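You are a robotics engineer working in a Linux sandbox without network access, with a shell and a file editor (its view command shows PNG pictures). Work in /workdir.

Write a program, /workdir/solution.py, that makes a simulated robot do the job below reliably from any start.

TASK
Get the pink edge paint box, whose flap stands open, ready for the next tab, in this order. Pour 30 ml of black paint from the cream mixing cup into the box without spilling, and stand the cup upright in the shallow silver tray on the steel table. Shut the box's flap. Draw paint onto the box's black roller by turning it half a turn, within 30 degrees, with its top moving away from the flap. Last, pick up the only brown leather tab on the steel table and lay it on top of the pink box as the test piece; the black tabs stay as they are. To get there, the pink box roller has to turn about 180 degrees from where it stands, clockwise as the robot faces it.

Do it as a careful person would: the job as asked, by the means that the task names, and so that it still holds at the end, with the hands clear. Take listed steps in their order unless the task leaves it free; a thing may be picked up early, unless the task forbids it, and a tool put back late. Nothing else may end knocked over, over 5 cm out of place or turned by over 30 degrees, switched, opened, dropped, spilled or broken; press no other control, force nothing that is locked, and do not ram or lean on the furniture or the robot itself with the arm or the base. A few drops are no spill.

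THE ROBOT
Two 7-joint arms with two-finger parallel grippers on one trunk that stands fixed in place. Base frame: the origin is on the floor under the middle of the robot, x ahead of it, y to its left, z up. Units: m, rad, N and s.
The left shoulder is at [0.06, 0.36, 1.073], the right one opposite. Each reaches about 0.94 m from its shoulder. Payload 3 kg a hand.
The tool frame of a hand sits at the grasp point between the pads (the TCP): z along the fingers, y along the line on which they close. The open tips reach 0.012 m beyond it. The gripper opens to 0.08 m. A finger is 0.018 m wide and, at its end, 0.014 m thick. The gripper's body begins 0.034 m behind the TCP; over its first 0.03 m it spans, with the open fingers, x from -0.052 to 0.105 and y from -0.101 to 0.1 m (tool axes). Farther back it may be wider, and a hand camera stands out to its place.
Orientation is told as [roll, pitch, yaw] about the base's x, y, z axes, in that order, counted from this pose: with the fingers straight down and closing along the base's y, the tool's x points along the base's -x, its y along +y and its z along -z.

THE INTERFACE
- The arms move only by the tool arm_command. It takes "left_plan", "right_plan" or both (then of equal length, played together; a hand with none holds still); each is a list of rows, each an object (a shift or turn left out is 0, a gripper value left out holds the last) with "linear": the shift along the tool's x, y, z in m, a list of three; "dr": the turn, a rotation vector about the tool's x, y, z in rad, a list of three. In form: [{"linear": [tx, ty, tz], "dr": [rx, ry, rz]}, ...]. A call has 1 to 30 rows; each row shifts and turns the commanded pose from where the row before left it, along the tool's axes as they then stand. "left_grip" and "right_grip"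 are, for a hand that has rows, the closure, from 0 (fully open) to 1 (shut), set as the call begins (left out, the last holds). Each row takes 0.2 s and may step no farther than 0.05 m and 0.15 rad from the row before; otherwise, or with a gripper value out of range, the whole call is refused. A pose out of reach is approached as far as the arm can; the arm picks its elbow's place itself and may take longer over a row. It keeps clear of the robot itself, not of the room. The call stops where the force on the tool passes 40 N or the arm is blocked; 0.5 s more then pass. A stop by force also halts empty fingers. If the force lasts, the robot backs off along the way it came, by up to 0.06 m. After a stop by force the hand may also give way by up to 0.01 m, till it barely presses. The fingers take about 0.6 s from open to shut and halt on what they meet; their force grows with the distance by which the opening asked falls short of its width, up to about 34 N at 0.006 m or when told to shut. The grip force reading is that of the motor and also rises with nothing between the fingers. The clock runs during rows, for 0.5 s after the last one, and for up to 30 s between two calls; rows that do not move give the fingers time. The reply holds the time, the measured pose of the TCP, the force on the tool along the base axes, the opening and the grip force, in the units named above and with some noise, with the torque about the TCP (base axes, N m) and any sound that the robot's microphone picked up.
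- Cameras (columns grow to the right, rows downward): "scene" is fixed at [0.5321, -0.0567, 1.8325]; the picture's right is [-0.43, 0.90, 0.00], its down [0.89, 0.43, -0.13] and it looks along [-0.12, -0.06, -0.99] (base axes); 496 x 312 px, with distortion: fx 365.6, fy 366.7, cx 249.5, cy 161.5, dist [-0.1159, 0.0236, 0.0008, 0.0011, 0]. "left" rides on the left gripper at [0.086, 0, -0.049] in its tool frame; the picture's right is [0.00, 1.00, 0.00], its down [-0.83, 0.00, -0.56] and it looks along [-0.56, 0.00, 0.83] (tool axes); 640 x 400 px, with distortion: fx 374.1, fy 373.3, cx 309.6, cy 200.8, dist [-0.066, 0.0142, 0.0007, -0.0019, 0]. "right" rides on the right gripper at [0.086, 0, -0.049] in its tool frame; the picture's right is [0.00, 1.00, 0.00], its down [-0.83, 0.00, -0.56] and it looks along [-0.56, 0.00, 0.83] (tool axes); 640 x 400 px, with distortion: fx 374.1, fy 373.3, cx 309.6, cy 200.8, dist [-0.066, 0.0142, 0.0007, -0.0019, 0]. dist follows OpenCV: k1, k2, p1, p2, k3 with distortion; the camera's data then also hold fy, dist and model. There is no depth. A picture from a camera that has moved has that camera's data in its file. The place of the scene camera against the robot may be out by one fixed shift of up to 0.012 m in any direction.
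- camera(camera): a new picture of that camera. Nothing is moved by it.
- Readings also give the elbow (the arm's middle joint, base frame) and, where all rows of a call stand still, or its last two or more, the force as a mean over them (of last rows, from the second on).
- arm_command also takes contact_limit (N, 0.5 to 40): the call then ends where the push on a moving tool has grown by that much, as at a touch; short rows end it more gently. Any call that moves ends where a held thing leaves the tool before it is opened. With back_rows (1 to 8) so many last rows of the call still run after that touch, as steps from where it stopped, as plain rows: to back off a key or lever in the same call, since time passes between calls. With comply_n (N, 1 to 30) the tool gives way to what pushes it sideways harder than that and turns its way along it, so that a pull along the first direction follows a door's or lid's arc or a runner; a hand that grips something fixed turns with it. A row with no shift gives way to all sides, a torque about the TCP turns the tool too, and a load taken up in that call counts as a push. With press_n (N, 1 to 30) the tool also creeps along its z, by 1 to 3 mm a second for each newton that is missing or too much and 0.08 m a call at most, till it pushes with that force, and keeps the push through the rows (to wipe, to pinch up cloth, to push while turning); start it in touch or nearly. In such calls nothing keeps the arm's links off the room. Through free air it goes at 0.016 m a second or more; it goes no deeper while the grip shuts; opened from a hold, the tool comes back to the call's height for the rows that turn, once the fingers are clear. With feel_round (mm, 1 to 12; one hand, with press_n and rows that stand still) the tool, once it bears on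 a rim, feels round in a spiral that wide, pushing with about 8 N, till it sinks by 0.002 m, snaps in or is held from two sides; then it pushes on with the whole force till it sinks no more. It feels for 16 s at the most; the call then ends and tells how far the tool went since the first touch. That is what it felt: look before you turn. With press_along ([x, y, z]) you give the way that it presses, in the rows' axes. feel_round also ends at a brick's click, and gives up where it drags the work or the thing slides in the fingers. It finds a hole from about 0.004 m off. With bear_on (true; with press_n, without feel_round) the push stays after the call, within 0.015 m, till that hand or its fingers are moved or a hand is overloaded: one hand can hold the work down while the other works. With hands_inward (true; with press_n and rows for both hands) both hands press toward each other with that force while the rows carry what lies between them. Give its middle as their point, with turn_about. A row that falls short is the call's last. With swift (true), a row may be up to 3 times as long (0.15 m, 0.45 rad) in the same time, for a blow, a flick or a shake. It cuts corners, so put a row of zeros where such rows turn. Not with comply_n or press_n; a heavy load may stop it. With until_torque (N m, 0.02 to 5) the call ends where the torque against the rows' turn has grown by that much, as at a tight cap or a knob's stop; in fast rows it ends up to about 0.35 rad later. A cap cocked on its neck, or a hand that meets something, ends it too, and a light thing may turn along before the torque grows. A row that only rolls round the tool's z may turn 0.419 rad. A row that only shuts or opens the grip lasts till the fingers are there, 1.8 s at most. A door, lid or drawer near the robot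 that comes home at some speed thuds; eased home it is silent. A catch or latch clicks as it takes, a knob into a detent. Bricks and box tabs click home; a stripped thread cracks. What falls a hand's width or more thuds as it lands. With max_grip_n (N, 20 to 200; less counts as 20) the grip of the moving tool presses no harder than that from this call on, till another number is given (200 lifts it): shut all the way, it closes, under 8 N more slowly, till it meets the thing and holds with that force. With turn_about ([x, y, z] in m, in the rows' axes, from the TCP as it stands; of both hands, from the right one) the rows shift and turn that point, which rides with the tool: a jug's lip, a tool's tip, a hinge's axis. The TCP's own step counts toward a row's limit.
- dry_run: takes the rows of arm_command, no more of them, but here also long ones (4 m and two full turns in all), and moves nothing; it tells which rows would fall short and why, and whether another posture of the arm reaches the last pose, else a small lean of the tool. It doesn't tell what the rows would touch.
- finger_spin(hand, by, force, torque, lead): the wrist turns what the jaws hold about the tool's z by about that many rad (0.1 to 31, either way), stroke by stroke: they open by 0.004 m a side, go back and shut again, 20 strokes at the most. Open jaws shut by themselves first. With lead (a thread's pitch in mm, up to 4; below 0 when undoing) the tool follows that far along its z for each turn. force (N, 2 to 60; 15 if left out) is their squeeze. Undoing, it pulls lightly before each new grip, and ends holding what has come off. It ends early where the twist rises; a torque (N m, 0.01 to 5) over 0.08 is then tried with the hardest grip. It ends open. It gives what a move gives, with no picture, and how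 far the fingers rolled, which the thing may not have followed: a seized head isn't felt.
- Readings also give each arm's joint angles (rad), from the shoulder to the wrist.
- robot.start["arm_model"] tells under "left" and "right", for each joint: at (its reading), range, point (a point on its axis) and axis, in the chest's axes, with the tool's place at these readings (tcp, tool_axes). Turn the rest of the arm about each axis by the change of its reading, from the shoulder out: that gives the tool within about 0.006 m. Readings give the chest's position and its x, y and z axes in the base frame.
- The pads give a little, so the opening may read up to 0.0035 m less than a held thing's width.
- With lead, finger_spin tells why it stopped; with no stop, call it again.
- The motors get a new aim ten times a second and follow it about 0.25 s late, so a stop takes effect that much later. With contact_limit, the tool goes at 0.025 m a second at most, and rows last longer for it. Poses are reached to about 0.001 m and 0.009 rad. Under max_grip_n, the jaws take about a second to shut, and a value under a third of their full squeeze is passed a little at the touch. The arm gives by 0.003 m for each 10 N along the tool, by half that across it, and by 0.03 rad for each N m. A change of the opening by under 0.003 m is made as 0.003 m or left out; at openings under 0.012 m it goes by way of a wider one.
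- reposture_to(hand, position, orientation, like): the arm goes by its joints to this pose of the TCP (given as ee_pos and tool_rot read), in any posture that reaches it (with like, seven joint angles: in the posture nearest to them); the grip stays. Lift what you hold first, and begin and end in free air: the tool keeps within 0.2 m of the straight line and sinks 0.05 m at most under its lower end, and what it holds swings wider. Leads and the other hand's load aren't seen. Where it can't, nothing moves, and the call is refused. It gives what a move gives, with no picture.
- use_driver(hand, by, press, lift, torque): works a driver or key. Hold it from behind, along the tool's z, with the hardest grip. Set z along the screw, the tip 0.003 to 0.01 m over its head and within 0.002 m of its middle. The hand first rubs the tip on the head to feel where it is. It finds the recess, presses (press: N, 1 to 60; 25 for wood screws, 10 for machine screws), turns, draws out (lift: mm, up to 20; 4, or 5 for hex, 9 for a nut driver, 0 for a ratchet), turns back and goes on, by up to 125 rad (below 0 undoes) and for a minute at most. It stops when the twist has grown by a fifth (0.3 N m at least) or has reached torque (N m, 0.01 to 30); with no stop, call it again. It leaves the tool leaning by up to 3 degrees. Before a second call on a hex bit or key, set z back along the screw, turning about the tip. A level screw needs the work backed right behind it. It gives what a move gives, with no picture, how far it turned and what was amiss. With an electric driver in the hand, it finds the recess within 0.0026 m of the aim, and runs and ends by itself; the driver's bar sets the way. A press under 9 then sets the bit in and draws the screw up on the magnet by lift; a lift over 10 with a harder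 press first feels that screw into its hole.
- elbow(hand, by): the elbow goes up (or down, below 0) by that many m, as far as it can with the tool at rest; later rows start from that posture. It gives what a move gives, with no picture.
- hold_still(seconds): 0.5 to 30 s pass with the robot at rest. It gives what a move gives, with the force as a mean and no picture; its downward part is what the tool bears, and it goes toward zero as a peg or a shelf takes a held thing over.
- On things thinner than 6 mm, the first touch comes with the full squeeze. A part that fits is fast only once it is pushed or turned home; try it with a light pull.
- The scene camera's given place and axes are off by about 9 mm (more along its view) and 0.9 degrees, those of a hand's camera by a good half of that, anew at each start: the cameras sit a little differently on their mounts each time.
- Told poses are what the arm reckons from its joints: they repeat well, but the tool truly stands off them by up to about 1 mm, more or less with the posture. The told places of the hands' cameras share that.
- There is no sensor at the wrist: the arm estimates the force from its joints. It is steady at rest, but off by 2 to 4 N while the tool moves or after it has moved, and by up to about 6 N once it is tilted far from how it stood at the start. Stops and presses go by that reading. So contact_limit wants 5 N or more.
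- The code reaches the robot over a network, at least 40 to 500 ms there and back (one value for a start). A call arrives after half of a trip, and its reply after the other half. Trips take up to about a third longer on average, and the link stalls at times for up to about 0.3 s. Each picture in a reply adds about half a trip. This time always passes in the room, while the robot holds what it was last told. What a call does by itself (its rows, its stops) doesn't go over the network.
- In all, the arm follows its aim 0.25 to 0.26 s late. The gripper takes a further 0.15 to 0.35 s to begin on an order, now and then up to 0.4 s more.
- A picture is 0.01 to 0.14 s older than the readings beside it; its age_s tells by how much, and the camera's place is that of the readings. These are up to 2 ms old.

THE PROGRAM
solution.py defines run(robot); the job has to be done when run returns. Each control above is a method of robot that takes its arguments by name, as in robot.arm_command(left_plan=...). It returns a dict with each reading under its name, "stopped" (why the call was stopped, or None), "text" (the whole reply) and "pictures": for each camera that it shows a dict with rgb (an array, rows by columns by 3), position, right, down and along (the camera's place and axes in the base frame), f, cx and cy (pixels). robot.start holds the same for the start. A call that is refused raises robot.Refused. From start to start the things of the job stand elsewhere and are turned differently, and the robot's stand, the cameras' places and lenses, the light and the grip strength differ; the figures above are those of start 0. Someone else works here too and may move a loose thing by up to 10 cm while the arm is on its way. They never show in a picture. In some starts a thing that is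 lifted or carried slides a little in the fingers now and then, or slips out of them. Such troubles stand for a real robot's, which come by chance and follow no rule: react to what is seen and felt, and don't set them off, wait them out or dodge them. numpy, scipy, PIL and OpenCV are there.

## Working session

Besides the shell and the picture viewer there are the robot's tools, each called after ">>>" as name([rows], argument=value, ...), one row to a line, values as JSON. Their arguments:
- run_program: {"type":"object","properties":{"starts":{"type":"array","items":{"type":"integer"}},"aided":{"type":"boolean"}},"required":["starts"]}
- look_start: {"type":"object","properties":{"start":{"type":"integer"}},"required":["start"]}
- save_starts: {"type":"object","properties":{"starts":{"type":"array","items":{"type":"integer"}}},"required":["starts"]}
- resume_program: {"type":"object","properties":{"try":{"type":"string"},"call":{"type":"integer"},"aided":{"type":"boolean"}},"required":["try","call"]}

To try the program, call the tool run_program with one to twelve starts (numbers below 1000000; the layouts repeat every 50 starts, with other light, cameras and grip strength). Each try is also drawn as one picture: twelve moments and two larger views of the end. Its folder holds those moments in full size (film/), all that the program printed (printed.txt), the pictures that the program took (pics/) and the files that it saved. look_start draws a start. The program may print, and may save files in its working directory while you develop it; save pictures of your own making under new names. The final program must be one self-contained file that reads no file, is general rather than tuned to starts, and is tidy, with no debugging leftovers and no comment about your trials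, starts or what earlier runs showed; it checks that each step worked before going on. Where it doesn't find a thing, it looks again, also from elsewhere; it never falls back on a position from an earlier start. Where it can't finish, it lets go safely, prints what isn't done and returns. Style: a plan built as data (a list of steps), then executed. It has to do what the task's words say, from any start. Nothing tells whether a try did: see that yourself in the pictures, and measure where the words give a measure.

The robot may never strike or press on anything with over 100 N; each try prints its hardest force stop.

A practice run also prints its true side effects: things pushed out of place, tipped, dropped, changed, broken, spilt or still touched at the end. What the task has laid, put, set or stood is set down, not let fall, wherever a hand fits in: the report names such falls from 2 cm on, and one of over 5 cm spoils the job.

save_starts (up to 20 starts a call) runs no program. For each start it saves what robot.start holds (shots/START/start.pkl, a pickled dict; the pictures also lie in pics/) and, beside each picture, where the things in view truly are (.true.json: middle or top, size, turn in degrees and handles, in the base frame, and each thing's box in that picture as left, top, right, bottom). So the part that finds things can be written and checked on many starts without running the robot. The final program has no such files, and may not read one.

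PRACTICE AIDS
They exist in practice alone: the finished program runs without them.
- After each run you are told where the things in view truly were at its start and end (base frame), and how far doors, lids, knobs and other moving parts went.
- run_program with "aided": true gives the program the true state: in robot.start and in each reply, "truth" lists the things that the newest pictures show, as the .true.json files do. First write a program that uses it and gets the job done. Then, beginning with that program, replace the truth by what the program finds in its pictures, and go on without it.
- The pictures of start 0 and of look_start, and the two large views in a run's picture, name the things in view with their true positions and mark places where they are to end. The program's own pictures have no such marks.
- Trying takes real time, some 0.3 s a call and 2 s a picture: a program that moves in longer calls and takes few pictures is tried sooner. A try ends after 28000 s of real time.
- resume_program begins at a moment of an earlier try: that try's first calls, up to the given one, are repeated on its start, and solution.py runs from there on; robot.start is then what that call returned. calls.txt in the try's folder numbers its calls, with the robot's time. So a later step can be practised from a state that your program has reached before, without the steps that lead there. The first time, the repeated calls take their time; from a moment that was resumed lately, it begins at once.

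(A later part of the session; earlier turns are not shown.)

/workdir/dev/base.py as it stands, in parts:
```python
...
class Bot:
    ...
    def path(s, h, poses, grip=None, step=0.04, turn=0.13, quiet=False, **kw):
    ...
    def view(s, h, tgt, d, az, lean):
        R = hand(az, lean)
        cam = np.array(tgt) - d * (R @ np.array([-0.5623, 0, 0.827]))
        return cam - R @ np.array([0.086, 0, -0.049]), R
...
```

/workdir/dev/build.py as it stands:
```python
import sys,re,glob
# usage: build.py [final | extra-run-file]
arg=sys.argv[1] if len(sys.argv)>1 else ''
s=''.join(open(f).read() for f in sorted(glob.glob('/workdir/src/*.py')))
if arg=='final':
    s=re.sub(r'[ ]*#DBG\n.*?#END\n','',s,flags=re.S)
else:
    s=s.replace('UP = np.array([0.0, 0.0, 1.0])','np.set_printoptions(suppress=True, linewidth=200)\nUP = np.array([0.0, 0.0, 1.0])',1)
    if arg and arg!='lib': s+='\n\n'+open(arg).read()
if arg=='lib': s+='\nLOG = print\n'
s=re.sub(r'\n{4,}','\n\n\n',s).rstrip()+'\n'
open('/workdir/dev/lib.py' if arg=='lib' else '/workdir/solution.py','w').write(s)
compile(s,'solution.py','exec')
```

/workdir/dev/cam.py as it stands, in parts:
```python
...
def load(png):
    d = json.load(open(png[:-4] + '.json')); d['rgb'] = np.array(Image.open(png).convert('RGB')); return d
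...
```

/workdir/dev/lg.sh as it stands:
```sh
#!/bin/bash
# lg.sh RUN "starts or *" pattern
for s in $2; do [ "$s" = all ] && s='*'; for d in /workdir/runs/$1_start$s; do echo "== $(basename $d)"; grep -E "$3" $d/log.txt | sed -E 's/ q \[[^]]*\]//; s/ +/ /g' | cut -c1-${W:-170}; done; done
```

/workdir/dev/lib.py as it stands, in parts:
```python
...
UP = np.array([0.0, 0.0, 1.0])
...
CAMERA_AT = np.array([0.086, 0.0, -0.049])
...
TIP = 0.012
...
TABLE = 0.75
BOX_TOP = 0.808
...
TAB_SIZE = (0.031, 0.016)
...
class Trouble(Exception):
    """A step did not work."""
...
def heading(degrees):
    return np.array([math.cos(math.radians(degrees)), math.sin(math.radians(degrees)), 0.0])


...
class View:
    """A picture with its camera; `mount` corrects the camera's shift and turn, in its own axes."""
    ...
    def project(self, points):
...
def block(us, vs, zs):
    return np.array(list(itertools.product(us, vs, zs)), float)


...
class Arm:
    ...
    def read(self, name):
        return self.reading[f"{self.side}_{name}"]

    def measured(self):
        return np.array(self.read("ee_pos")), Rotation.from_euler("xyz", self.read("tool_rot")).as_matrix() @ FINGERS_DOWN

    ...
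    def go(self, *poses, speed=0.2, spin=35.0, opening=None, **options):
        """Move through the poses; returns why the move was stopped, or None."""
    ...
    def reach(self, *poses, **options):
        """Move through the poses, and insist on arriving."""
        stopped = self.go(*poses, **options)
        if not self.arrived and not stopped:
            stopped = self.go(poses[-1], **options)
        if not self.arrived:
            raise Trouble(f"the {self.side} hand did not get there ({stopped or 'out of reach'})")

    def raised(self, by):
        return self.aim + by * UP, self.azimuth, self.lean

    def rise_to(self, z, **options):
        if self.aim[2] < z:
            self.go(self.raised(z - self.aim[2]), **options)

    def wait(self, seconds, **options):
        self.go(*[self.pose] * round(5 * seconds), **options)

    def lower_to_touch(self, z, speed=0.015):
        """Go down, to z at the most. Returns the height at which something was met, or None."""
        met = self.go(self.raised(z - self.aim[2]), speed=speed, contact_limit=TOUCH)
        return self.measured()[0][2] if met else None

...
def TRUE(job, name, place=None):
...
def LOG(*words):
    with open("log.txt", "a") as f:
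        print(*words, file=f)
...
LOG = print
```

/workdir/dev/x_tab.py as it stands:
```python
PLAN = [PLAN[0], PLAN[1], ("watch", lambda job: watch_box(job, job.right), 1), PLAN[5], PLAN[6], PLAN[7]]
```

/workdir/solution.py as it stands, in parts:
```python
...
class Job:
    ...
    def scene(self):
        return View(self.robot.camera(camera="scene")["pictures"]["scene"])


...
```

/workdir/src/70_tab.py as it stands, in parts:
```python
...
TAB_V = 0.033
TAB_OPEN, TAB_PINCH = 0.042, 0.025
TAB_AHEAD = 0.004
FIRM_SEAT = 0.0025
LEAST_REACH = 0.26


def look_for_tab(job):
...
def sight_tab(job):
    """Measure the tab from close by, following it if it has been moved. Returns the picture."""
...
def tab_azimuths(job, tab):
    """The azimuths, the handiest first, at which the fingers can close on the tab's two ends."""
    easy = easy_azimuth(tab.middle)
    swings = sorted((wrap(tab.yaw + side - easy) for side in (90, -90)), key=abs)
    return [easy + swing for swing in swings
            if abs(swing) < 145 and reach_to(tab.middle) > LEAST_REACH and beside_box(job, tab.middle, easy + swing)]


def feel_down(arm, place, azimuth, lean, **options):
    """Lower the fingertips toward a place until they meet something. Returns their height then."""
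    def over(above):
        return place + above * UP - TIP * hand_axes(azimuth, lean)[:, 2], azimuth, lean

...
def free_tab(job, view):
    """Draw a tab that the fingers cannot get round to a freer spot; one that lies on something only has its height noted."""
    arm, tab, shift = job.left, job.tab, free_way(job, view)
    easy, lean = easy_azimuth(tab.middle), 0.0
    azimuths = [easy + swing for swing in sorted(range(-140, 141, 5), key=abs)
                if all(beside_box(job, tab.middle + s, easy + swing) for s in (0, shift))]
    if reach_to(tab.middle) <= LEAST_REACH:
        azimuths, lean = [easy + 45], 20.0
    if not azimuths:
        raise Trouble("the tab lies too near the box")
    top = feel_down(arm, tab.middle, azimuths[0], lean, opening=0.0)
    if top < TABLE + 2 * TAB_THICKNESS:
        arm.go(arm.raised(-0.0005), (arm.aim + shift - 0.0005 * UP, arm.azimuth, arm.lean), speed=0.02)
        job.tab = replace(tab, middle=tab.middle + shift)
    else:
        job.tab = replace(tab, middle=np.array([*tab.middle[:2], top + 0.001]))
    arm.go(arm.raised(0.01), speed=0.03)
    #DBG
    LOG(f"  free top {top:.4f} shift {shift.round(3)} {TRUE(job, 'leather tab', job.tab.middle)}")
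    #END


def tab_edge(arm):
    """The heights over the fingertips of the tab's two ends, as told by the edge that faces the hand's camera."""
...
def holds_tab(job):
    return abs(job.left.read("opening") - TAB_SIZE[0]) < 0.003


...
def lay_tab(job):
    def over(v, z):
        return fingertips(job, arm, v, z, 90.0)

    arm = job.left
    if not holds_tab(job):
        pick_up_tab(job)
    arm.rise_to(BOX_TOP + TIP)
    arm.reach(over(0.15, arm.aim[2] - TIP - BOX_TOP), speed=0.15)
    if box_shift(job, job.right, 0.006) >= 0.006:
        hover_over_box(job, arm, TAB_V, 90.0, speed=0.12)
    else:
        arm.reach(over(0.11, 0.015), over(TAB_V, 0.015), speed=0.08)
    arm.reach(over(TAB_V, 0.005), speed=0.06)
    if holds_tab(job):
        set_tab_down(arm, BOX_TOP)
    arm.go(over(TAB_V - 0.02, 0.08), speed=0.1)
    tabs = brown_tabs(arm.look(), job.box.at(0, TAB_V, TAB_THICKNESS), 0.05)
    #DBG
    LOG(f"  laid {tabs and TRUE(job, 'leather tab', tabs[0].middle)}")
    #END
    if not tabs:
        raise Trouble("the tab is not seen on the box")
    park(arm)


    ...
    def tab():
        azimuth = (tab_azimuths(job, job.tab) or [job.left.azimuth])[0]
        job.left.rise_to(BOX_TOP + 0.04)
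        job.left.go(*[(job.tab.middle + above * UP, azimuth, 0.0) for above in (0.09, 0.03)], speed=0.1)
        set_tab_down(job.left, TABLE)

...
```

View /tmp/m.png

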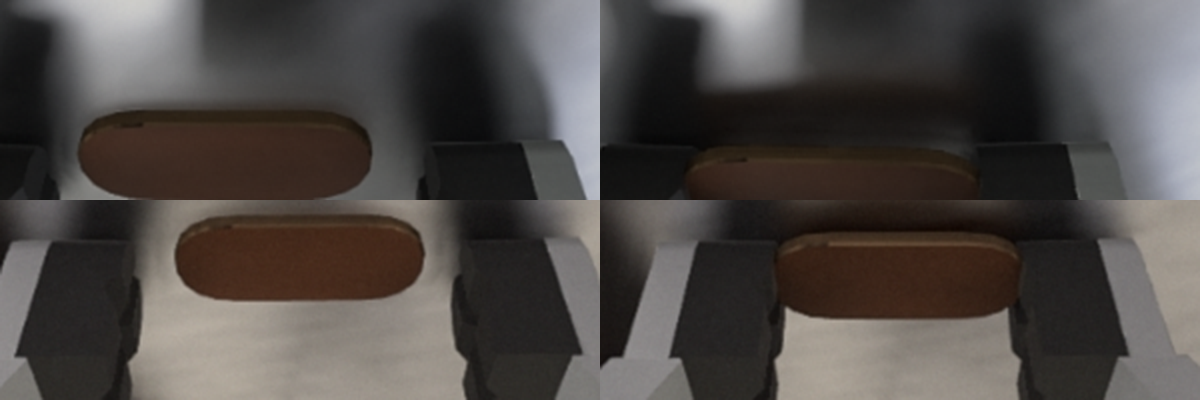

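```bash
cd /workdir && cat > dev/t_seat.py <<'E'
import sys,glob,json,re; sys.path.insert(0,'dev')
from lib import *
import lib; lib.LOG=lambda *a:0
def pic(f):
    d=json.load(open(f[:-4]+'.json')); d['rgb']=cv2.imread(f)[...,::-1]; return d
heights, sides = np.arange(-0.004, 0.011, 0.0001), np.linspace(0.002, 0.007, 16)
def prof(view):
    R=view.told[1]
    camaxes=np.array([[0,1,0],[-.827,0,-.5623],[-.5623,0,.827]]).T
    axes=R@camaxes.T; place=view.told[0]-axes@CAMERA_AT
    spots = block([.012], np.r_[-sides, sides], TIP - heights)
    px=view.project(place + spots @ axes.T)
    return np.stack([map_coordinates(view.rgb[...,c], px.T[::-1], order=1, mode="nearest").reshape(2,len(sides),-1) for c in range(3)],-1), place
def ends(halves): return halves.mean() + (halves - halves.mean()) * TAB_SIZE[0] / 2 / sides.mean()
def cue(p,w,s):
    x=(p@w).mean(1)
    return ends(heights[gaussian_filter1d(x,s,order=1,mode='nearest').argmax(1)])
def line(p,w,s):
    # best straight line through the edge map
    x=gaussian_filter1d((p@w).reshape(2*len(sides),-1),s,order=1,mode='nearest')
    ys=np.r_[-sides,sides]/(TAB_SIZE[0]/2)
    best=None
    for d in np.arange(-40,41):
        sc=sum(np.roll(r,-int(round(d*y))) for r,y in zip(x,ys))
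        k=sc.argmax()
        if best is None or sc[k]>best[0]: best=(sc[k],heights[k]+np.array([-d,d])*1e-4)
    return best[1]
import collections
errs=collections.defaultdict(list)
for run in sys.argv[1:]:
    log=open(f'runs/{run}/log.txt').read()
    m=np.array([float(x) for x in re.search(r'mount \[([^\]]*)\]',log).group(1).split()])/1000
    truths=re.findall(r'pinch .*err \[([^\]]*)\].*tilt (\d+)',log)
    low=[]
    for f in sorted(glob.glob(f'runs/{run}/pics/*_left.png')):
        e,p=prof(View(pic(f),m))
        if p[2]<0.766: low.append(e)
    for k,(t,tilt) in enumerate(truths):
        h=-float(t.split()[2]); dl=15.5*math.sin(math.radians(int(tilt)))
        a,b=low[2*k],low[2*k+1]
        for name,w in dict(rg=[1,-1,0],rb=[1,0,-1],mix=[1,-.8,-.3]).items():
          for fn in (cue,line):
            for s in (2,4):
              errs[name,fn.__name__,s].append(1000*(fn(b,w,s)-fn(a,w,s)).min()-(h-1-dl))
for k,e in errs.items(): print(k,np.round(e,1),'sd %.2f'%np.std(e))
E
python dev/t_seat.py 025_start44 025_start9 025_start16
```

```text
('rg', 'cue', 2) [ 0.2  0.7  0.7  0.3  0.5  0.3  0.6  0.  -0.1 -0.3  0.8  0.5  0.4  0.1  1.1 -0.3 -1.3 -2.3 -1.9] sd 0.88
('rg', 'cue', 4) [ 0.3  0.4  0.7  0.5  0.5  0.3  0.4 -0.6 -0.2 -0.2  0.6  0.4  0.4  0.1  0.8 -0.2 -3.  -2.3 -1.8] sd 1.04
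('rg', 'line', 2) [ 0.5  0.6  0.7  0.8  0.5  0.6  0.9 -0.  -0.4  0.2  0.8  0.4  0.4 -1.6  1.  -0.4 -1.1 -1.1 -1.9] sd 0.85
('rg', 'line', 4) [ 0.5  0.8  0.9  0.6  0.7  0.6  0.9 -0.1 -0.2  0.2  1.   0.4  0.4 -1.5  1.  -0.4 -1.   0.1 -2. ] sd 0.82
('rb', 'cue', 2) [ 0.4  0.5  0.6  0.7  1.7  1.9  0.9  0.1 -2.4  0.3  0.7 -1.4  0.4  0.1  0.8 -0.5  0.8  0.7 -2.9] sd 1.20
('rb', 'cue', 4) [-0.8  0.7  0.4  0.8  1.6  2.   1.   0.4 -2.2  0.1  0.8  1.8  0.4  0.4  1.1 -0.4  0.7  0.8 -2.4] sd 1.12
('rb', 'line', 2) [ 0.3  0.7  0.7  0.5  1.7  0.8  0.7  0.2 -0.3  0.4  0.7  1.8  0.4  0.   1.1 -0.2  0.8  0.6 -2.8] sd 0.92
('rb', 'line', 4) [ 0.6  0.9  0.7  0.6  1.3  1.1  1.   0.1 -2.   0.5  1.   1.8  0.4  0.2  1.1 -0.2  0.8  0.8 -2.4] sd 1.00
('mix', 'cue', 2) [-14.6   2.2   2.5   2.2   2.1   2.1   2.2   2.  -10.6   1.8   2.3   1.9   0.4   0.2   2.9  -9.5   0.6   0.6  -2.5] sd 4.98
('mix', 'cue', 4) [-14.3   2.1   2.5   2.4 -10.4   2.3   2.5   1.8 -10.8   1.7   2.3   2.2   0.2   0.3   2.5  -9.8   0.8   0.7  -1.9] sd 5.39
('mix', 'line', 2) [ 2.3  2.5  2.7  2.5  2.2  2.6  2.6  1.8  1.4  2.   2.5  2.2  0.3  0.1  2.7 -4.5  0.7  0.7 -1.8] sd 1.79
('mix', 'line', 4) [ 2.3  2.5  2.8  2.4  2.3  2.7  2.6  2.2  1.6  2.1  2.5  2.2  0.2  0.3  2.7 -3.8  1.   0.6 -0.4] sd 1.56
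```

```bash
cd /workdir && python - <<'E'
import json,glob,collections,numpy as np
d=collections.defaultdict(list)
for f in glob.glob('shots/*/pics/*scene.true.json'):
    j=json.load(open(f))
    for t in (j if isinstance(j,list) else j.get('things',j)):
        if 'centre' in t and 'size' in t: d[t['name']].append(t['centre']+t['size'])
for k,v in d.items():
    v=np.array(v); print(k,len(v),'min',v.min(0).round(3),'max',v.max(0).round(3))
E
sed -n 1,400p runs/020_start18/solution.py | grep -n "def " | tail -5; awk '/def look_for_tab/,/def let_go/' runs/020_start18/solution.py | grep -v LOG | head -150
```

```text
mixing cup 50 min [ 0.425 -0.28   0.795  0.072  0.07   0.09 ] max [ 0.783 -0.13   0.795  0.072  0.07   0.09 ]
edge paint box 50 min [ 0.26  -0.244  0.788  0.13   0.11   0.04 ] max [ 0.46  -0.094  0.788  0.13   0.11   0.04 ]
drying tray 50 min [ 0.7   -0.295  0.758  0.18   0.13   0.016] max [ 0.932 -0.133  0.758  0.18   0.13   0.016]
leather tab 528 min [ 0.278 -0.164  0.751  0.031  0.016  0.002] max [0.742 0.41  0.764 0.031 0.016 0.002]
round bamboo stand 8 min [ 0.374 -0.199  0.759  0.163  0.163  0.018] max [ 0.424 -0.099  0.759  0.163  0.163  0.018]
367:    def kept(tilt):
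374:def outward(ring):
379:def inside_by(ring, pixels):
383:def cup_edges(view, cup, reach):
399:def fit_cup(view, cup, doubt, reaches):
def look_for_tab(job, first):
    arm = job.left
    if job.tab_arm is job.right:
        watch_box(job, job.right)
    sweep = [job.box.top + [ahead, aside, 0] for ahead, aside in ((0.08, 0.36), (0.08, 0.12), (0.3, 0.36), (0.3, 0.12))]
    for place in first + sweep:
        middle = np.array([max(place[0], 0.36), place[1], TABLE + 0.002])
        arm.rise_to(0.9)
        arm.roam(arm.viewpoint(middle, 0.4, 170, 30))
        tabs = brown_tabs(arm.look(), middle, 0.35, 0.001)
        if tabs:
            return tabs[0]
    raise Trouble("the brown tab is not to be seen")


def arm_for_tab(job, tab):
    """The left arm, unless the tab lies too near its shoulder; the other arm makes room."""
    if np.linalg.norm((tab.middle - SHOULDER["left"])[:2]) > 0.255:
        if job.tab_arm is job.right:
            watch_box(job, job.right)
        return job.left
    job.left.rise_to(0.95)
    job.left.roam((LEFT_ASIDE, 180.0, 0.0))
    job.right.rise_to(0.92)
    job.right.roam(tab_grasp(job.right, tab, 0.16))
    return job.right


def tab_grasp(arm, tab, above):
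    """The pose with the fingertips that far over the tab's two ends. Squeezed across its width, it would tip up."""
    easy = bearing(tab.middle - SHOULDER[arm.side]) + (135 if arm.side == "left" else 225)
    return tab.middle + (above + TIP) * UP, easy + wrap(tab.yaw + 90 - easy, 180), 0.0


def holds_tab(job):
    return job.tab_arm is not None and abs(job.tab_arm.read("opening") - TAB_SIZE[0]) < 0.005


def pick_up_tab(job):
    tab = look_for_tab(job, [job.tab.middle] if job.tab else [])
    for _ in range(5):
        job.tab, job.tab_arm = tab, arm_for_tab(job, tab)
        arm = job.tab_arm
        arm.reach(tab_grasp(arm, tab, 0.06), opening=TAB_OPENING, max_grip_n=20)
        seen = brown_tabs(arm.look(), tab.middle, 0.12)
        if seen and np.linalg.norm(seen[0].middle - tab.middle) < 0.01:
            break
        tab = seen[0] if seen else look_for_tab(job, [tab.middle])
    else:
        raise Trouble("the tab does not stay in its place")
    job.tab = tab = seen[0]
    #DBG
    #END
    arm.reach(tab_grasp(arm, tab, 0.025), speed=0.08)
    met = arm.go(tab_grasp(arm, tab, 0.003), contact_limit=TOUCH + 2) or arm.lower_to_touch(TABLE + TIP - 0.004, speed=0.005)
    if not met:
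        raise Trouble("the fingers did not find the table")
    arm.go(arm.raised(0.0001))
    for _ in range(2):
        arm.wait(1.6, opening=0.0)
        if not arm.reading["stopped"]:
            break
    arm.go(arm.raised(0.01), arm.raised(0.03), speed=0.04)
    #DBG
    #END
    if not holds_tab(job):
        raise Trouble("the tab is not in the fingers")


def set_tab_down(arm, z):
    """Lower the held tab until the fingers meet a top at the height z, and let go of it."""
    if not arm.lower_to_touch(z + TIP - 0.005, speed=0.005):
        raise Trouble("nothing was met under the tab")
    #DBG
    #END
    arm.go(arm.raised(0.0005))
    arm.wait(1.0, opening=TAB_OPENING)
    arm.go(arm.raised(0.015), speed=0.04)


def lay_tab(job):
    def over(v, z):
        return fingertips(job, arm, v, z, 90.0)

    if not holds_tab(job):
        pick_up_tab(job)
    arm = job.tab_arm
    arm.reach(over(0.15, max(0.0, arm.aim[2] - TIP - BOX_TOP)), speed=0.15)
    if arm is job.right or box_shift(job, job.right, 0.006) >= 0.006:
        hover_over_box(job, arm, TAB_V, 90.0, speed=0.12)
    else:
        arm.reach(over(0.11, 0.015), over(TAB_V, 0.015), speed=0.08)
    arm.reach(over(TAB_V, 0.005), speed=0.06)
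    if holds_tab(job):
        set_tab_down(arm, BOX_TOP)
    arm.go(over(TAB_V - 0.02, 0.08), speed=0.1)
    tabs = brown_tabs(arm.look(), job.box.at(0, TAB_V, 0.002), 0.05)
    #DBG
    #END
    if not tabs:
        raise Trouble("the tab is not seen on the box")
    park(arm)


def let_go(job):
```

>>> look_start(start=16)

```text
time: 0.0
left_ee_pos: [0.4061, 0.0615, 1.1129]
left_tool_rot: [0.0, 0.0, 0.0]
left_contact_force: [0.0, 0.0, 0.0]
left_ft_torque: [0.0, 0.0, 0.0]
left_opening: 0.08
left_gripper_force: 0.0
left_joint angles: [0.565, -0.305, 0.134, 2.288, 0.044, 1.157, 0.677]
left_elbow: [0.04, 0.36, 1.399]
right_ee_pos: [0.4866, -0.3796, 1.1147]
right_tool_rot: [0.0, 0.0, 0.0]
right_contact_force: [0.0, 0.0, 0.0]
right_ft_torque: [0.0, 0.0, 0.0]
right_opening: 0.08
right_gripper_force: 0.1
right_joint angles: [-0.045, -0.398, 0.0, 2.372, 0.0, 1.169, -0.045]
right_elbow: [0.013, -0.3577, 1.3959]
chest position: [-0.0001, -0.0, 1.073]
chest axes: [[1.0, 0.0, 0.0], [0.0, 1.0, 0.0], [0.0, 0.0, 1.0]]
pictures: runs/026_start16/pics/000_scene.png, runs/026_start16/pics/000_right.png, runs/026_start16/pics/000_left.png
```

```bash
cd /workdir && python - <<'E'
from PIL import Image
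import glob
fs=[f'shots/{s}/pics/'for s in (16,18,39,40,24,34)]
ims=[Image.open(glob.glob(f+'*scene.png')[0]).resize((744,468),Image.LANCZOS) for f in fs]
W=Image.new('RGB',(1488,468*3))
for i,im in enumerate(ims): W.paste(im,((i%2)*744,(i//2)*468))
W.save('/tmp/m.png')
E
python - <<'E'
import json,glob,numpy as np
r=[]
for s in range(50):
    f=glob.glob(f'/workdir/shots/{s}/pics/*scene.true.json')[0]
    j=json.load(open(f)); j=j if isinstance(j,list) else j.get('things',j)
    if s==0: print([t for t in j if t['name']=='leather tab'][:3])
E
```

```text
[{'name': 'leather tab', 'centre': [0.622, 0.09, 0.758], 'size': [0.031, 0.016, 0.002], 'yaw': -68.0, 'tilt': 2, 'foot_top_z': [0.757, 0.759], 'box': [273, 257, 283, 263]}, {'name': 'leather tab', 'centre': [0.595, 0.08, 0.758], 'size': [0.031, 0.016, 0.002], 'yaw': -39.0, 'tilt': 13, 'foot_top_z': [0.754, 0.763], 'box': [274, 246, 284, 254]}, {'name': 'leather tab', 'centre': [0.611, 0.09, 0.756], 'size': [0.031, 0.016, 0.002], 'yaw': 33.0, 'tilt': 2, 'foot_top_z': [0.754, 0.757]}]
```

View /tmp/m.png

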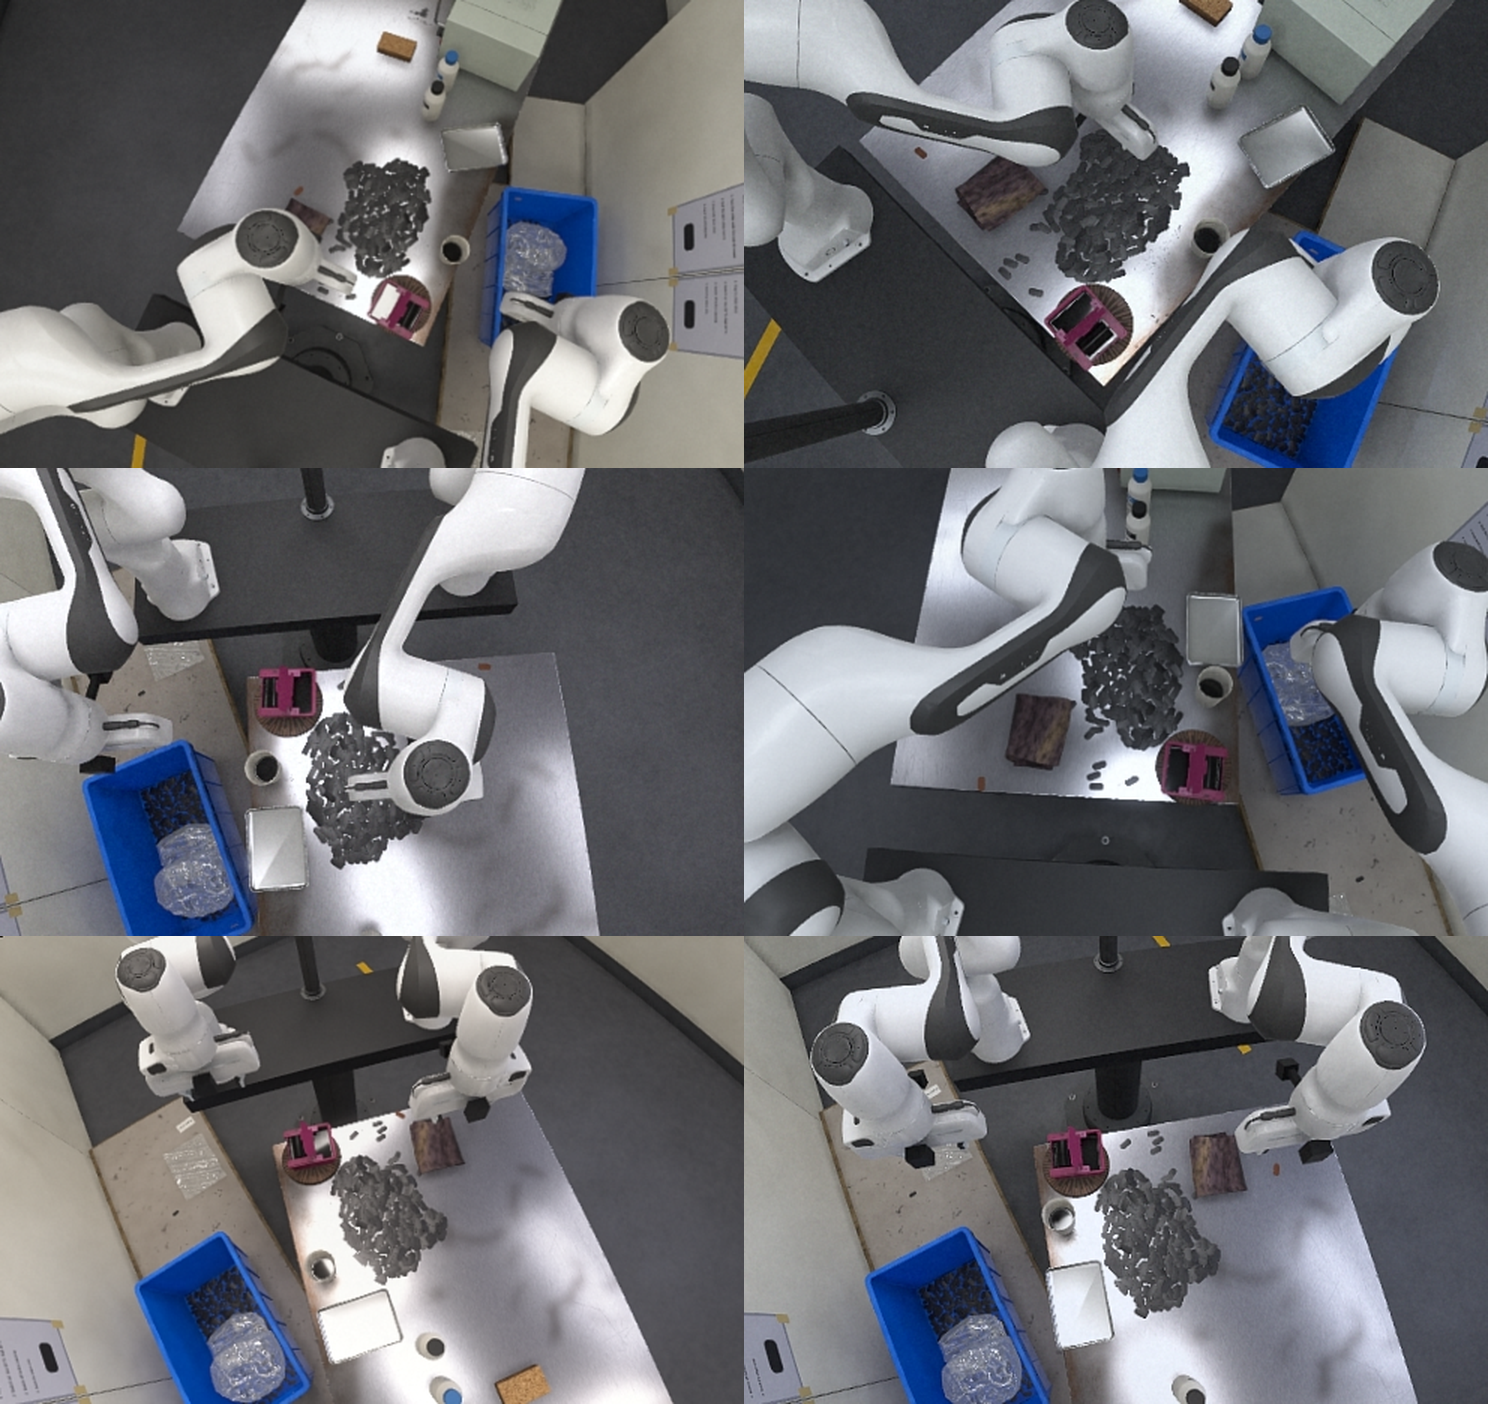

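```bash
cd /workdir && W=200 dev/lg.sh 025 "18" "^  free|^  tab " ; grep -n -B7 -m1 "^  free" runs/025_start18/log.txt | cut -c1-220;  W=200 dev/lg.sh 025 "16" "^  free|^  tab " ; grep -n -B7 -m1 "^  free" runs/025_start16/log.txt | cut -c1-220; grep -E "MISS" runs/025_start44/log.txt | cut -c1-260 | grep -v "contact_limit\|touch" | head; grep -c . runs/025_start44/calls.txt; sed -n 60,80p runs/025_start44/calls.txt | cut -c1-200
```

```text
== 025_start18
 tab [0.2792 0.3326 0.752 ] 95 TRUE err [0.2 0.6 1. ] yaw 95.0 tilt 0
 free top 0.7521 shift [ 0.048 -0.013 0. ] TRUE err [ 48.5 -12.4 1. ] yaw 97.0 tilt 0
 tab [0.2791 0.3326 0.752 ] 96 TRUE err [0.1 0.6 1. ] yaw 97.0 tilt 0
 free top 0.7520 shift [0.05 0. 0. ] TRUE err [50.1 0.6 1. ] yaw 96.0 tilt 0
 tab [0.2789 0.3324 0.752 ] 96 TRUE err [-0.1 0.4 1. ] yaw 96.0 tilt 0
 free top 0.7520 shift [0.05 0. 0. ] TRUE err [48.9 0.4 1. ] yaw 97.0 tilt 0
 tab [0.2799 0.3327 0.752 ] 96 TRUE err [-0.1 0.7 1. ] yaw 97.0 tilt 0
 free top 0.7518 shift [0.05 0. 0. ] TRUE err [49.9 0.7 1. ] yaw 98.0 tilt 0
 tab [0.2802 0.3325 0.752 ] 98 TRUE err [0.2 0.5 1. ] yaw 98.0 tilt 0
 tab [0.2802 0.3326 0.752 ] 98 TRUE err [0.2 0.6 1. ] yaw 98.0 tilt 0
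 free top 0.7518 shift [ 0.048 -0.013 0. ] TRUE err [ 47.4 -12.4 1. ] yaw 95.0 tilt 0
 tab [0.2809 0.333 0.752 ] 95 TRUE err [-0.1 1. 1. ] yaw 95.0 tilt 0
 free top 0.7520 shift [ 0.048 -0.013 0. ] TRUE err [ 47.2 -11. 1. ] yaw 97.0 tilt 0
 tab [0.2823 0.3318 0.752 ] 97 TRUE err [0.3 0.8 1. ] yaw 97.0 tilt 0
 free top 0.7522 shift [ 0.048 -0.013 0. ] TRUE err [ 48.6 -12.1 1. ] yaw 98.0 tilt 0
 tab [0.2824 0.3319 0.752 ] 98 TRUE err [0.4 0.9 1. ] yaw 98.0 tilt 0
 free top 0.7520 shift [ 0.048 -0.013 0. ] TRUE err [ 46.7 -11.1 1. ] yaw 100.0 tilt 0
 tab [0.2835 0.3311 0.752 ] 100 TRUE err [-0.5 1.1 1. ] yaw 100.0 tilt 0
 tab [0.2836 0.3312 0.752 ] 100 TRUE err [-0.4 1.2 1. ] yaw 100.0 tilt 0
 free top 0.7521 shift [ 0.048 -0.013 0. ] TRUE err [ 46.9 -11.8 1. ] yaw 100.0 tilt 0
 tab [0.2852 0.3302 0.752 ] 101 TRUE err [0.2 0.2 1. ] yaw 100.0 tilt 0
 free top 0.7521 shift [ 0.043 -0.025 0. ] TRUE err [ 42.5 -23.8 1. ] yaw 101.0 tilt 0
 tab [0.2858 0.3298 0.752 ] 101 TRUE err [-0.2 0.8 1. ] yaw 101.0 tilt 0
 free top 0.7522 shift [ 0.043 -0.025 0. ] TRUE err [ 40.1 -22.2 1. ] yaw 99.0 tilt 0
 tab [0.2891 0.3281 0.752 ] 99 TRUE err [0.1 1.1 1. ] yaw 99.0 tilt 0
 free top 0.7523 shift [ 0.043 -0.025 0. ] TRUE err [ 41.4 -23.9 1. ] yaw 97.0 tilt 0
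 tab [0.2902 0.3273 0.752 ] 97 TRUE err [-0.8 0.3 1. ] yaw 97.0 tilt 0
 tab [0.2905 0.3275 0.752 ] 97 TRUE err [-0.5 0.5 1. ] yaw 97.0 tilt 0
 free top 0.7521 shift [ 0.043 -0.025 0. ] TRUE err [ 41.8 -23.5 1. ] yaw 97.0 tilt 0
 tab [0.2916 0.3271 0.752 ] 97 TRUE err [-0.4 1.1 1. ] yaw 97.0 tilt 0
 free top 0.7521 shift [ 0.035 -0.035 0. ] TRUE err [ 27.9 -26.3 1. ] yaw 97.0 tilt 0
 tab [0.2992 0.319 0.752 ] 97 TRUE err [0.2 1. 1. ] yaw 97.0 tilt 0
 free top 0.7520 shift [ 0.035 -0.035 0. ] TRUE err [ 34.5 -31.3 1. ] yaw 102.0 tilt 0
 tab [0.2993 0.3161 0.752 ] 102 TRUE err [-0.7 1.1 1. ] yaw 102.0 tilt 0
 free top 0.7522 shift [ 0.035 -0.035 0. ] TRUE err [ 33.7 -33.2 1. ] yaw 101.0 tilt 0
 tab [0.301 0.315 0.752] 101 TRUE err [0. 1. 1.] yaw 101.0 tilt 0
 tab [0.3008 0.3148 0.752 ] 101 TRUE err [-0.2 0.8 1. ] yaw 101.0 tilt 0
 free top 0.7521 shift [ 0.034 -0.009 0. ] TRUE err [31.6 -7.3 1. ] yaw 101.0 tilt 0
 tab [0.303 0.3142 0.752 ] 100 TRUE err [0. 1.2 1. ] yaw 101.0 tilt 0
 free top 0.7521 shift [0.035 0. 0. ] TRUE err [33. 1.2 1. ] yaw 101.0 tilt 0
 tab [0.3049 0.314 0.752 ] 101 TRUE err [-0.1 1. 1. ] yaw 101.0 tilt 0
 free top 0.7522 shift [0.035 0. 0. ] TRUE err [31.9 0. 1. ] yaw 99.0 tilt 0
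 tab [0.3075 0.3145 0.752 ] 98 TRUE err [-0.5 0.5 1. ] yaw 99.0 tilt 0
 free top 0.7522 shift [0.035 0. 0. ] TRUE err [34.5 0.5 1. ] yaw 99.0 tilt 0
 tab [0.3078 0.3142 0.752 ] 99 TRUE err [-0.2 0.2 1. ] yaw 99.0 tilt 0
60-l t=74.8 [0.3082 0.3299 0.8704] az 180 ln 20.0 err [-1.   0.6  0.5] 0.3 F [1.1, 0.8, -1.0] op 0.0005 q [ 0.03 -0.29  0.08  2.96  0.08  0.83  0.04] 
61-  tabs [(0.35, [0.2792, 0.3326], 95), (0.33, [0.2792, 0.3325], 95), (0.3, [0.2792, 0.3325], 95), (0.26, [0.2792, 0.3326], 96)]
62-  tab [0.2792 0.3326 0.752 ] 95 TRUE err [0.2 0.6 1. ] yaw 95.0 tilt 0
63-l t=76.0 [0.2833 0.332  0.8383] az 173 ln 20.0 err [ 0.   0.9 -0.3] 0.3 F [1.4, 0.3, -0.3] op 0.0005 q [-0.2  -0.23  0.38  3.03  0.15  0.69 -0.11] 
64-l t=79.9 [0.2833 0.332  0.7663] az 173 ln 20.0 err [-0.1  0.2  0.2] 0.2 F [1.0, 1.2, 0.1] op 0.0005 q [-0.32  0.16  0.36  2.98 -0.23  0.37  0.16] MISS stopped in row 2 (left hand): the force on the tool changed by as 
65-l t=83.3 [0.3315 0.3193 0.766 ] az 173 ln 20.2 err [-0.3  0.9 -0.4] 0.2 F [-0.9, 0.5, -0.8] op 0.0005 q [-0.29  0.23  0.36  2.84 -0.23  0.46  0.18] 
66-l t=84.5 [0.3314 0.3196 0.7758] az 173 ln 20.2 err [-0.1  0.3  0.2] 0.4 F [1.5, 0.6, -0.7] op 0.0005 q [-0.31  0.18  0.4   2.86 -0.17  0.47  0.13] 
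67:  free top 0.7521 shift [ 0.048 -0.013  0.   ] TRUE err [ 48.5 -12.4   1. ] yaw 97.0 tilt 0
== 025_start16
 tab [0.5962 0.2414 0.752 ] 159 TRUE err [0.2 1.4 1. ] yaw 160.0 tilt 0
 free top 0.7524 shift [ 0.035 -0.035 0. ] TRUE err [ 28.5 -27. 1. ] yaw 161.0 tilt 0
 tab [0.6031 0.2337 0.752 ] 160 TRUE err [0.1 0.7 1. ] yaw 161.0 tilt 0
 free top 0.7521 shift [ 0.035 -0.035 0. ] TRUE err [ 27.4 -24.7 1. ] yaw 165.0 tilt 0
 tab [0.6112 0.2239 0.752 ] 165 TRUE err [0.2 0.9 1. ] yaw 165.0 tilt 0
64-l t=81.4 [0.5948 0.2376 0.767 ] az 69 ln 0.0 err [ 0.5 -0.3  0.6] 0.2 F [-0.7, -1.2, 1.1] op 0.0414 q [-0.15  0.6   0.33  2.17 -0.44  0.44 -1.4 ] 
65-l t=83.0 [0.5948 0.2376 0.758 ] az 69 ln 0.0 err [ 0.6 -0.4  9.3] 0.4 F [-0.2, -0.8, 2.3] op 0.0414 q [-0.15  0.6   0.33  2.17 -0.44  0.44 -1.4 ] MISS stopped in row 5 (left hand): the force on the tool changed by as 
66-l t=85.2 [0.5962 0.2414 0.839 ] az 123 ln 0.0 err [-1.   0.3 -0.8] 0.5 F [1.3, 0.0, 0.1] op 0.0 q [-0.03  0.39  0.23  2.23 -0.18  0.53 -0.65] 
67-l t=88.7 [0.5962 0.2414 0.767 ] az 123 ln 0.0 err [-0.1  0.4  0. ] 0.4 F [1.7, -1.9, 2.1] op 0.0 q [ 0.02  0.57  0.17  2.19 -0.25  0.4  -0.61] 
68-l t=90.6 [0.5962 0.2414 0.758 ] az 123 ln 0.0 err [0.  0.5 6.4] 0.4 F [1.1, -2.4, 2.0] op 0.0 q [ 0.02  0.58  0.17  2.18 -0.25  0.39 -0.61] MISS stopped in row 7 (left hand): the force on the tool changed by as much a
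69-l t=93.9 [0.6316 0.2065 0.7639] az 123 ln -0.1 err [ 0.2 -1.6 -0.6] 0.3 F [-0.3, -1.0, -1.6] op 0.0 q [ 0.07  0.66  0.18  2.02 -0.23  0.49 -0.58] 
70-l t=94.9 [0.6317 0.2059 0.7737] az 123 ln -0.1 err [ 0.3  0.  -0.2] 0.2 F [0.7, -2.2, -2.4] op 0.0 q [ 0.06  0.64  0.19  2.02 -0.23  0.5  -0.58] 
71:  free top 0.7524 shift [ 0.035 -0.035  0.   ] TRUE err [ 28.5 -27.    1. ] yaw 161.0 tilt 0
l t=40.9 [ 0.2643 -0.1509  0.815 ] az 176 ln 0.0 err [ 0.7 -0.   5.1] 0.1 F [-0.3, -0.7, 1.4] op 0.0 q [ 0.71  0.48  0.45  2.2  -0.4   0.54  1.39] MISS stopped in row 8 (left hand): the force on the tool changed by as much as was asked; the c
l t=47.7 [ 0.2586 -0.2165  0.821 ] az 176 ln 0.0 err [-0.1 -0.4  4.2] 0.2 F [0.7, -0.6, 1.9] op 0.0 q [ 0.8   0.6   0.44  1.97 -0.41  0.65  1.43] MISS stopped in row 6 (left hand): the force on the tool changed by as much as was asked; the c
l t=54.1 [ 0.2587 -0.2164  0.821 ] az 176 ln 0.0 err [0.5 0.  4.1] 0.3 F [0.1, -0.2, 1.9] op 0.0 q [ 0.81  0.6   0.43  1.97 -0.41  0.65  1.43] MISS stopped in row 6 (left hand): the force on the tool changed by as much as was asked; the c
l t=60.8 [ 0.2588 -0.2166  0.821 ] az 176 ln 0.0 err [-0.1 -0.5  3.9] 0.3 F [-0.3, -0.2, 0.7] op 0.0 q [ 0.82  0.6   0.43  1.97 -0.4   0.66  1.42] MISS stopped in row 7 (left hand): the force on the tool changed by as much as was asked; the c
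l t=67.6 [ 0.2588 -0.2164  0.821 ] az 176 ln 0.0 err [0.2 0.1 3.9] 0.2 F [0.8, -0.5, 1.6] op 0.0 q [ 0.82  0.6   0.42  1.97 -0.4   0.65  1.42] MISS stopped in row 6 (left hand): the force on the tool changed by as much as was asked; the c
l t=86.5 [0.3232 0.2523 0.758 ] az 190 ln 0.0 err [-0.3 -0.4  4.1] 0.1 F [1.0, -0.3, -0.2] op 0.0418 q [-1.24 -0.66  2.09  2.83  1.66  0.56 -0.56] MISS stopped in row 8 (left hand): the force on the tool passed its limit at 40 N (the readings
l t=101.0 [0.323  0.2521 0.758 ] az 190 ln 0.0 err [ 0.3 -0.3  4.4] 0.4 F [-0.6, 0.4, 0.4] op 0.0421 q [-1.24 -0.66  2.09  2.83  1.67  0.56 -0.55] MISS stopped in row 8 (left hand): the force on the tool passed its limit at 40 N (the readings
l t=114.9 [0.3234 0.2522 0.758 ] az 190 ln 0.0 err [-0.3 -0.2  4.2] 0.2 F [-0.7, 0.0, 2.2] op 0.0421 q [-1.25 -0.65  2.09  2.83  1.66  0.56 -0.56] MISS stopped in row 9 (left hand): the force on the tool changed by as much as was asked; the c
l t=128.9 [0.3233 0.2525 0.758 ] az 190 ln 0.0 err [-0.  -0.2  4.3] 0.2 F [-0.5, 0.4, 0.9] op 0.0424 q [-1.25 -0.64  2.1   2.83  1.66  0.55 -0.56] MISS stopped in row 9 (left hand): the force on the tool changed by as much as was asked; the c
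l t=143.8 [0.3232 0.2523 0.758 ] az 190 ln 0.0 err [-0.4 -0.3  5.1] 0.0 F [1.2, -0.7, 1.0] op 0.042 q [-1.25 -0.64  2.1   2.84  1.65  0.54 -0.55] MISS stopped in row 10 (left hand): the force on the tool changed by as much as was asked; the 
207
60 89.7 s arm_command
61 89.8 s camera
62 91.5 s arm_command
63 92.5 s arm_command
64 93.8 s arm_command
65 93.9 s camera
66 95.3 s arm_command
67 98.8 s arm_command
68 101.0 s arm_command
69 101.8 s arm_command
70 102.0 s camera
71 103.7 s arm_command
72 103.8 s camera
73 105.1 s arm_command
74 106.2 s arm_command
75 107.4 s arm_command
76 107.5 s camera
77 108.9 s arm_command
78 112.4 s arm_command
79 114.9 s arm_command
80 115.8 s arm_command
```

```bash
cd /workdir && python - <<'E'
s=open('src/70_tab.py').read()
s=s.replace('''        arm.go(arm.raised(-0.0005), (arm.aim + shift - 0.0005 * UP, arm.azimuth, arm.lean), speed=0.02)
''','''        press = {"press_n": DRAG_PRESS, "press_along": (-UP @ arm.aim_axes).tolist()}
        arm.go(*[arm.pose] * 4, (arm.aim + shift, arm.azimuth, arm.lean), speed=0.015, **press)
''')
s=s.replace('''FIRM_SEAT = 0.0025
''','''FIRM_SEAT = 0.0025
DRAG_PRESS = 8.0
CARRY_HEIGHT = TABLE + 0.04
''')
a=s.index('def pick_up_tab'); b=s.index('def set_tab_down')
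s=s[:a]+'''def straddle_tab(job):
    """Stand the open fingertips on the table at the tab's two ends."""
    for _ in range(5):
        view = sight_tab(job)
        middle, azimuths = job.tab.middle, tab_azimuths(job, job.tab)
        if azimuths:
            tips = feel_down(job.left, middle - TAB_AHEAD * heading(azimuths[0]), azimuths[0], 0.0, opening=TAB_OPEN)
            if tips < middle[2] - 0.0005:
                return
        free_tab(job, view)
    raise Trouble("the fingers find no room round the tab")


def pinch_tab(job, least_seat):
    """Pinch the straddled tab and lift it a little, anew as long as it hangs at the very tips. Returns whether it holds."""
    arm = job.left
    place, azimuth, lean = arm.raised(0.0001)
    for aside in (0.0, 0.001, -0.001, 0.0):
        arm.go((place + aside * heading(azimuth + 90), azimuth, lean))
        lying = tab_edge(arm)
        if np.abs(lying).max() > 0.003 and least_seat > 0:
            break
        arm.wait(1.0, opening=TAB_PINCH, max_grip_n=200)
        arm.go(arm.raised(0.011), speed=0.03)
        seat = (tab_edge(arm) - lying).min()
        #DBG
        LOG(f"  pinch tips {place[2] - TIP:.4f} aside {aside} lying {(1000 * lying).round(1)} seat {1000 * seat:.1f} opening {arm.read('opening')} {TRUE(job, 'leather tab', arm.measured()[0] - TIP * UP)}")
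        #END
        if holds_tab(job) and seat > least_seat:
            return True
        arm.lower_to_touch(place[2] + 0.0007)
        arm.wait(0.6, opening=TAB_OPEN)
    return False


def pick_up_tab(job):
    for least_seat in (FIRM_SEAT, FIRM_SEAT, FIRM_SEAT, FIRM_SEAT / 2, -math.inf):
        straddle_tab(job)
        if pinch_tab(job, least_seat):
            return
    raise Trouble("the tab cannot be taken")


'''+s[b:]
s=s.replace('''    arm.rise_to(BOX_TOP + TIP)
    arm.reach(over(0.15, arm.aim[2] - TIP - BOX_TOP), speed=0.15)
''','''    arm.rise_to(CARRY_HEIGHT + TIP, speed=0.05)
    arm.reach(over(0.15, arm.aim[2] - TIP - BOX_TOP), speed=0.15)
''')
s=s.replace("arm.reach(over(0.11, 0.015), over(TAB_V, 0.015), speed=0.08)","arm.reach(over(0.11, 0.012), over(TAB_V, 0.012), speed=0.08)")
open('src/70_tab.py','w').write(s)
E
grep -n "def block" -A4 src/30_box.py; python dev/build.py dev/x_tab.py
```

```text
3:def block(us, vs, zs):
4-    return np.array(list(itertools.product(us, vs, zs)), float)
5-
6-
7-BOX_BODY = [block((-0.051, 0.051), (-0.0597, 0.0595), (-0.037, -0.008)),
--
27:    def blocks(self):
28-        return self.place(BOX_BODY + [BOX_FLAP @ turn([math.radians(self.flap), 0, 0]).T + HINGE])
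29-
30-
31-def pinkness(rgb):
```

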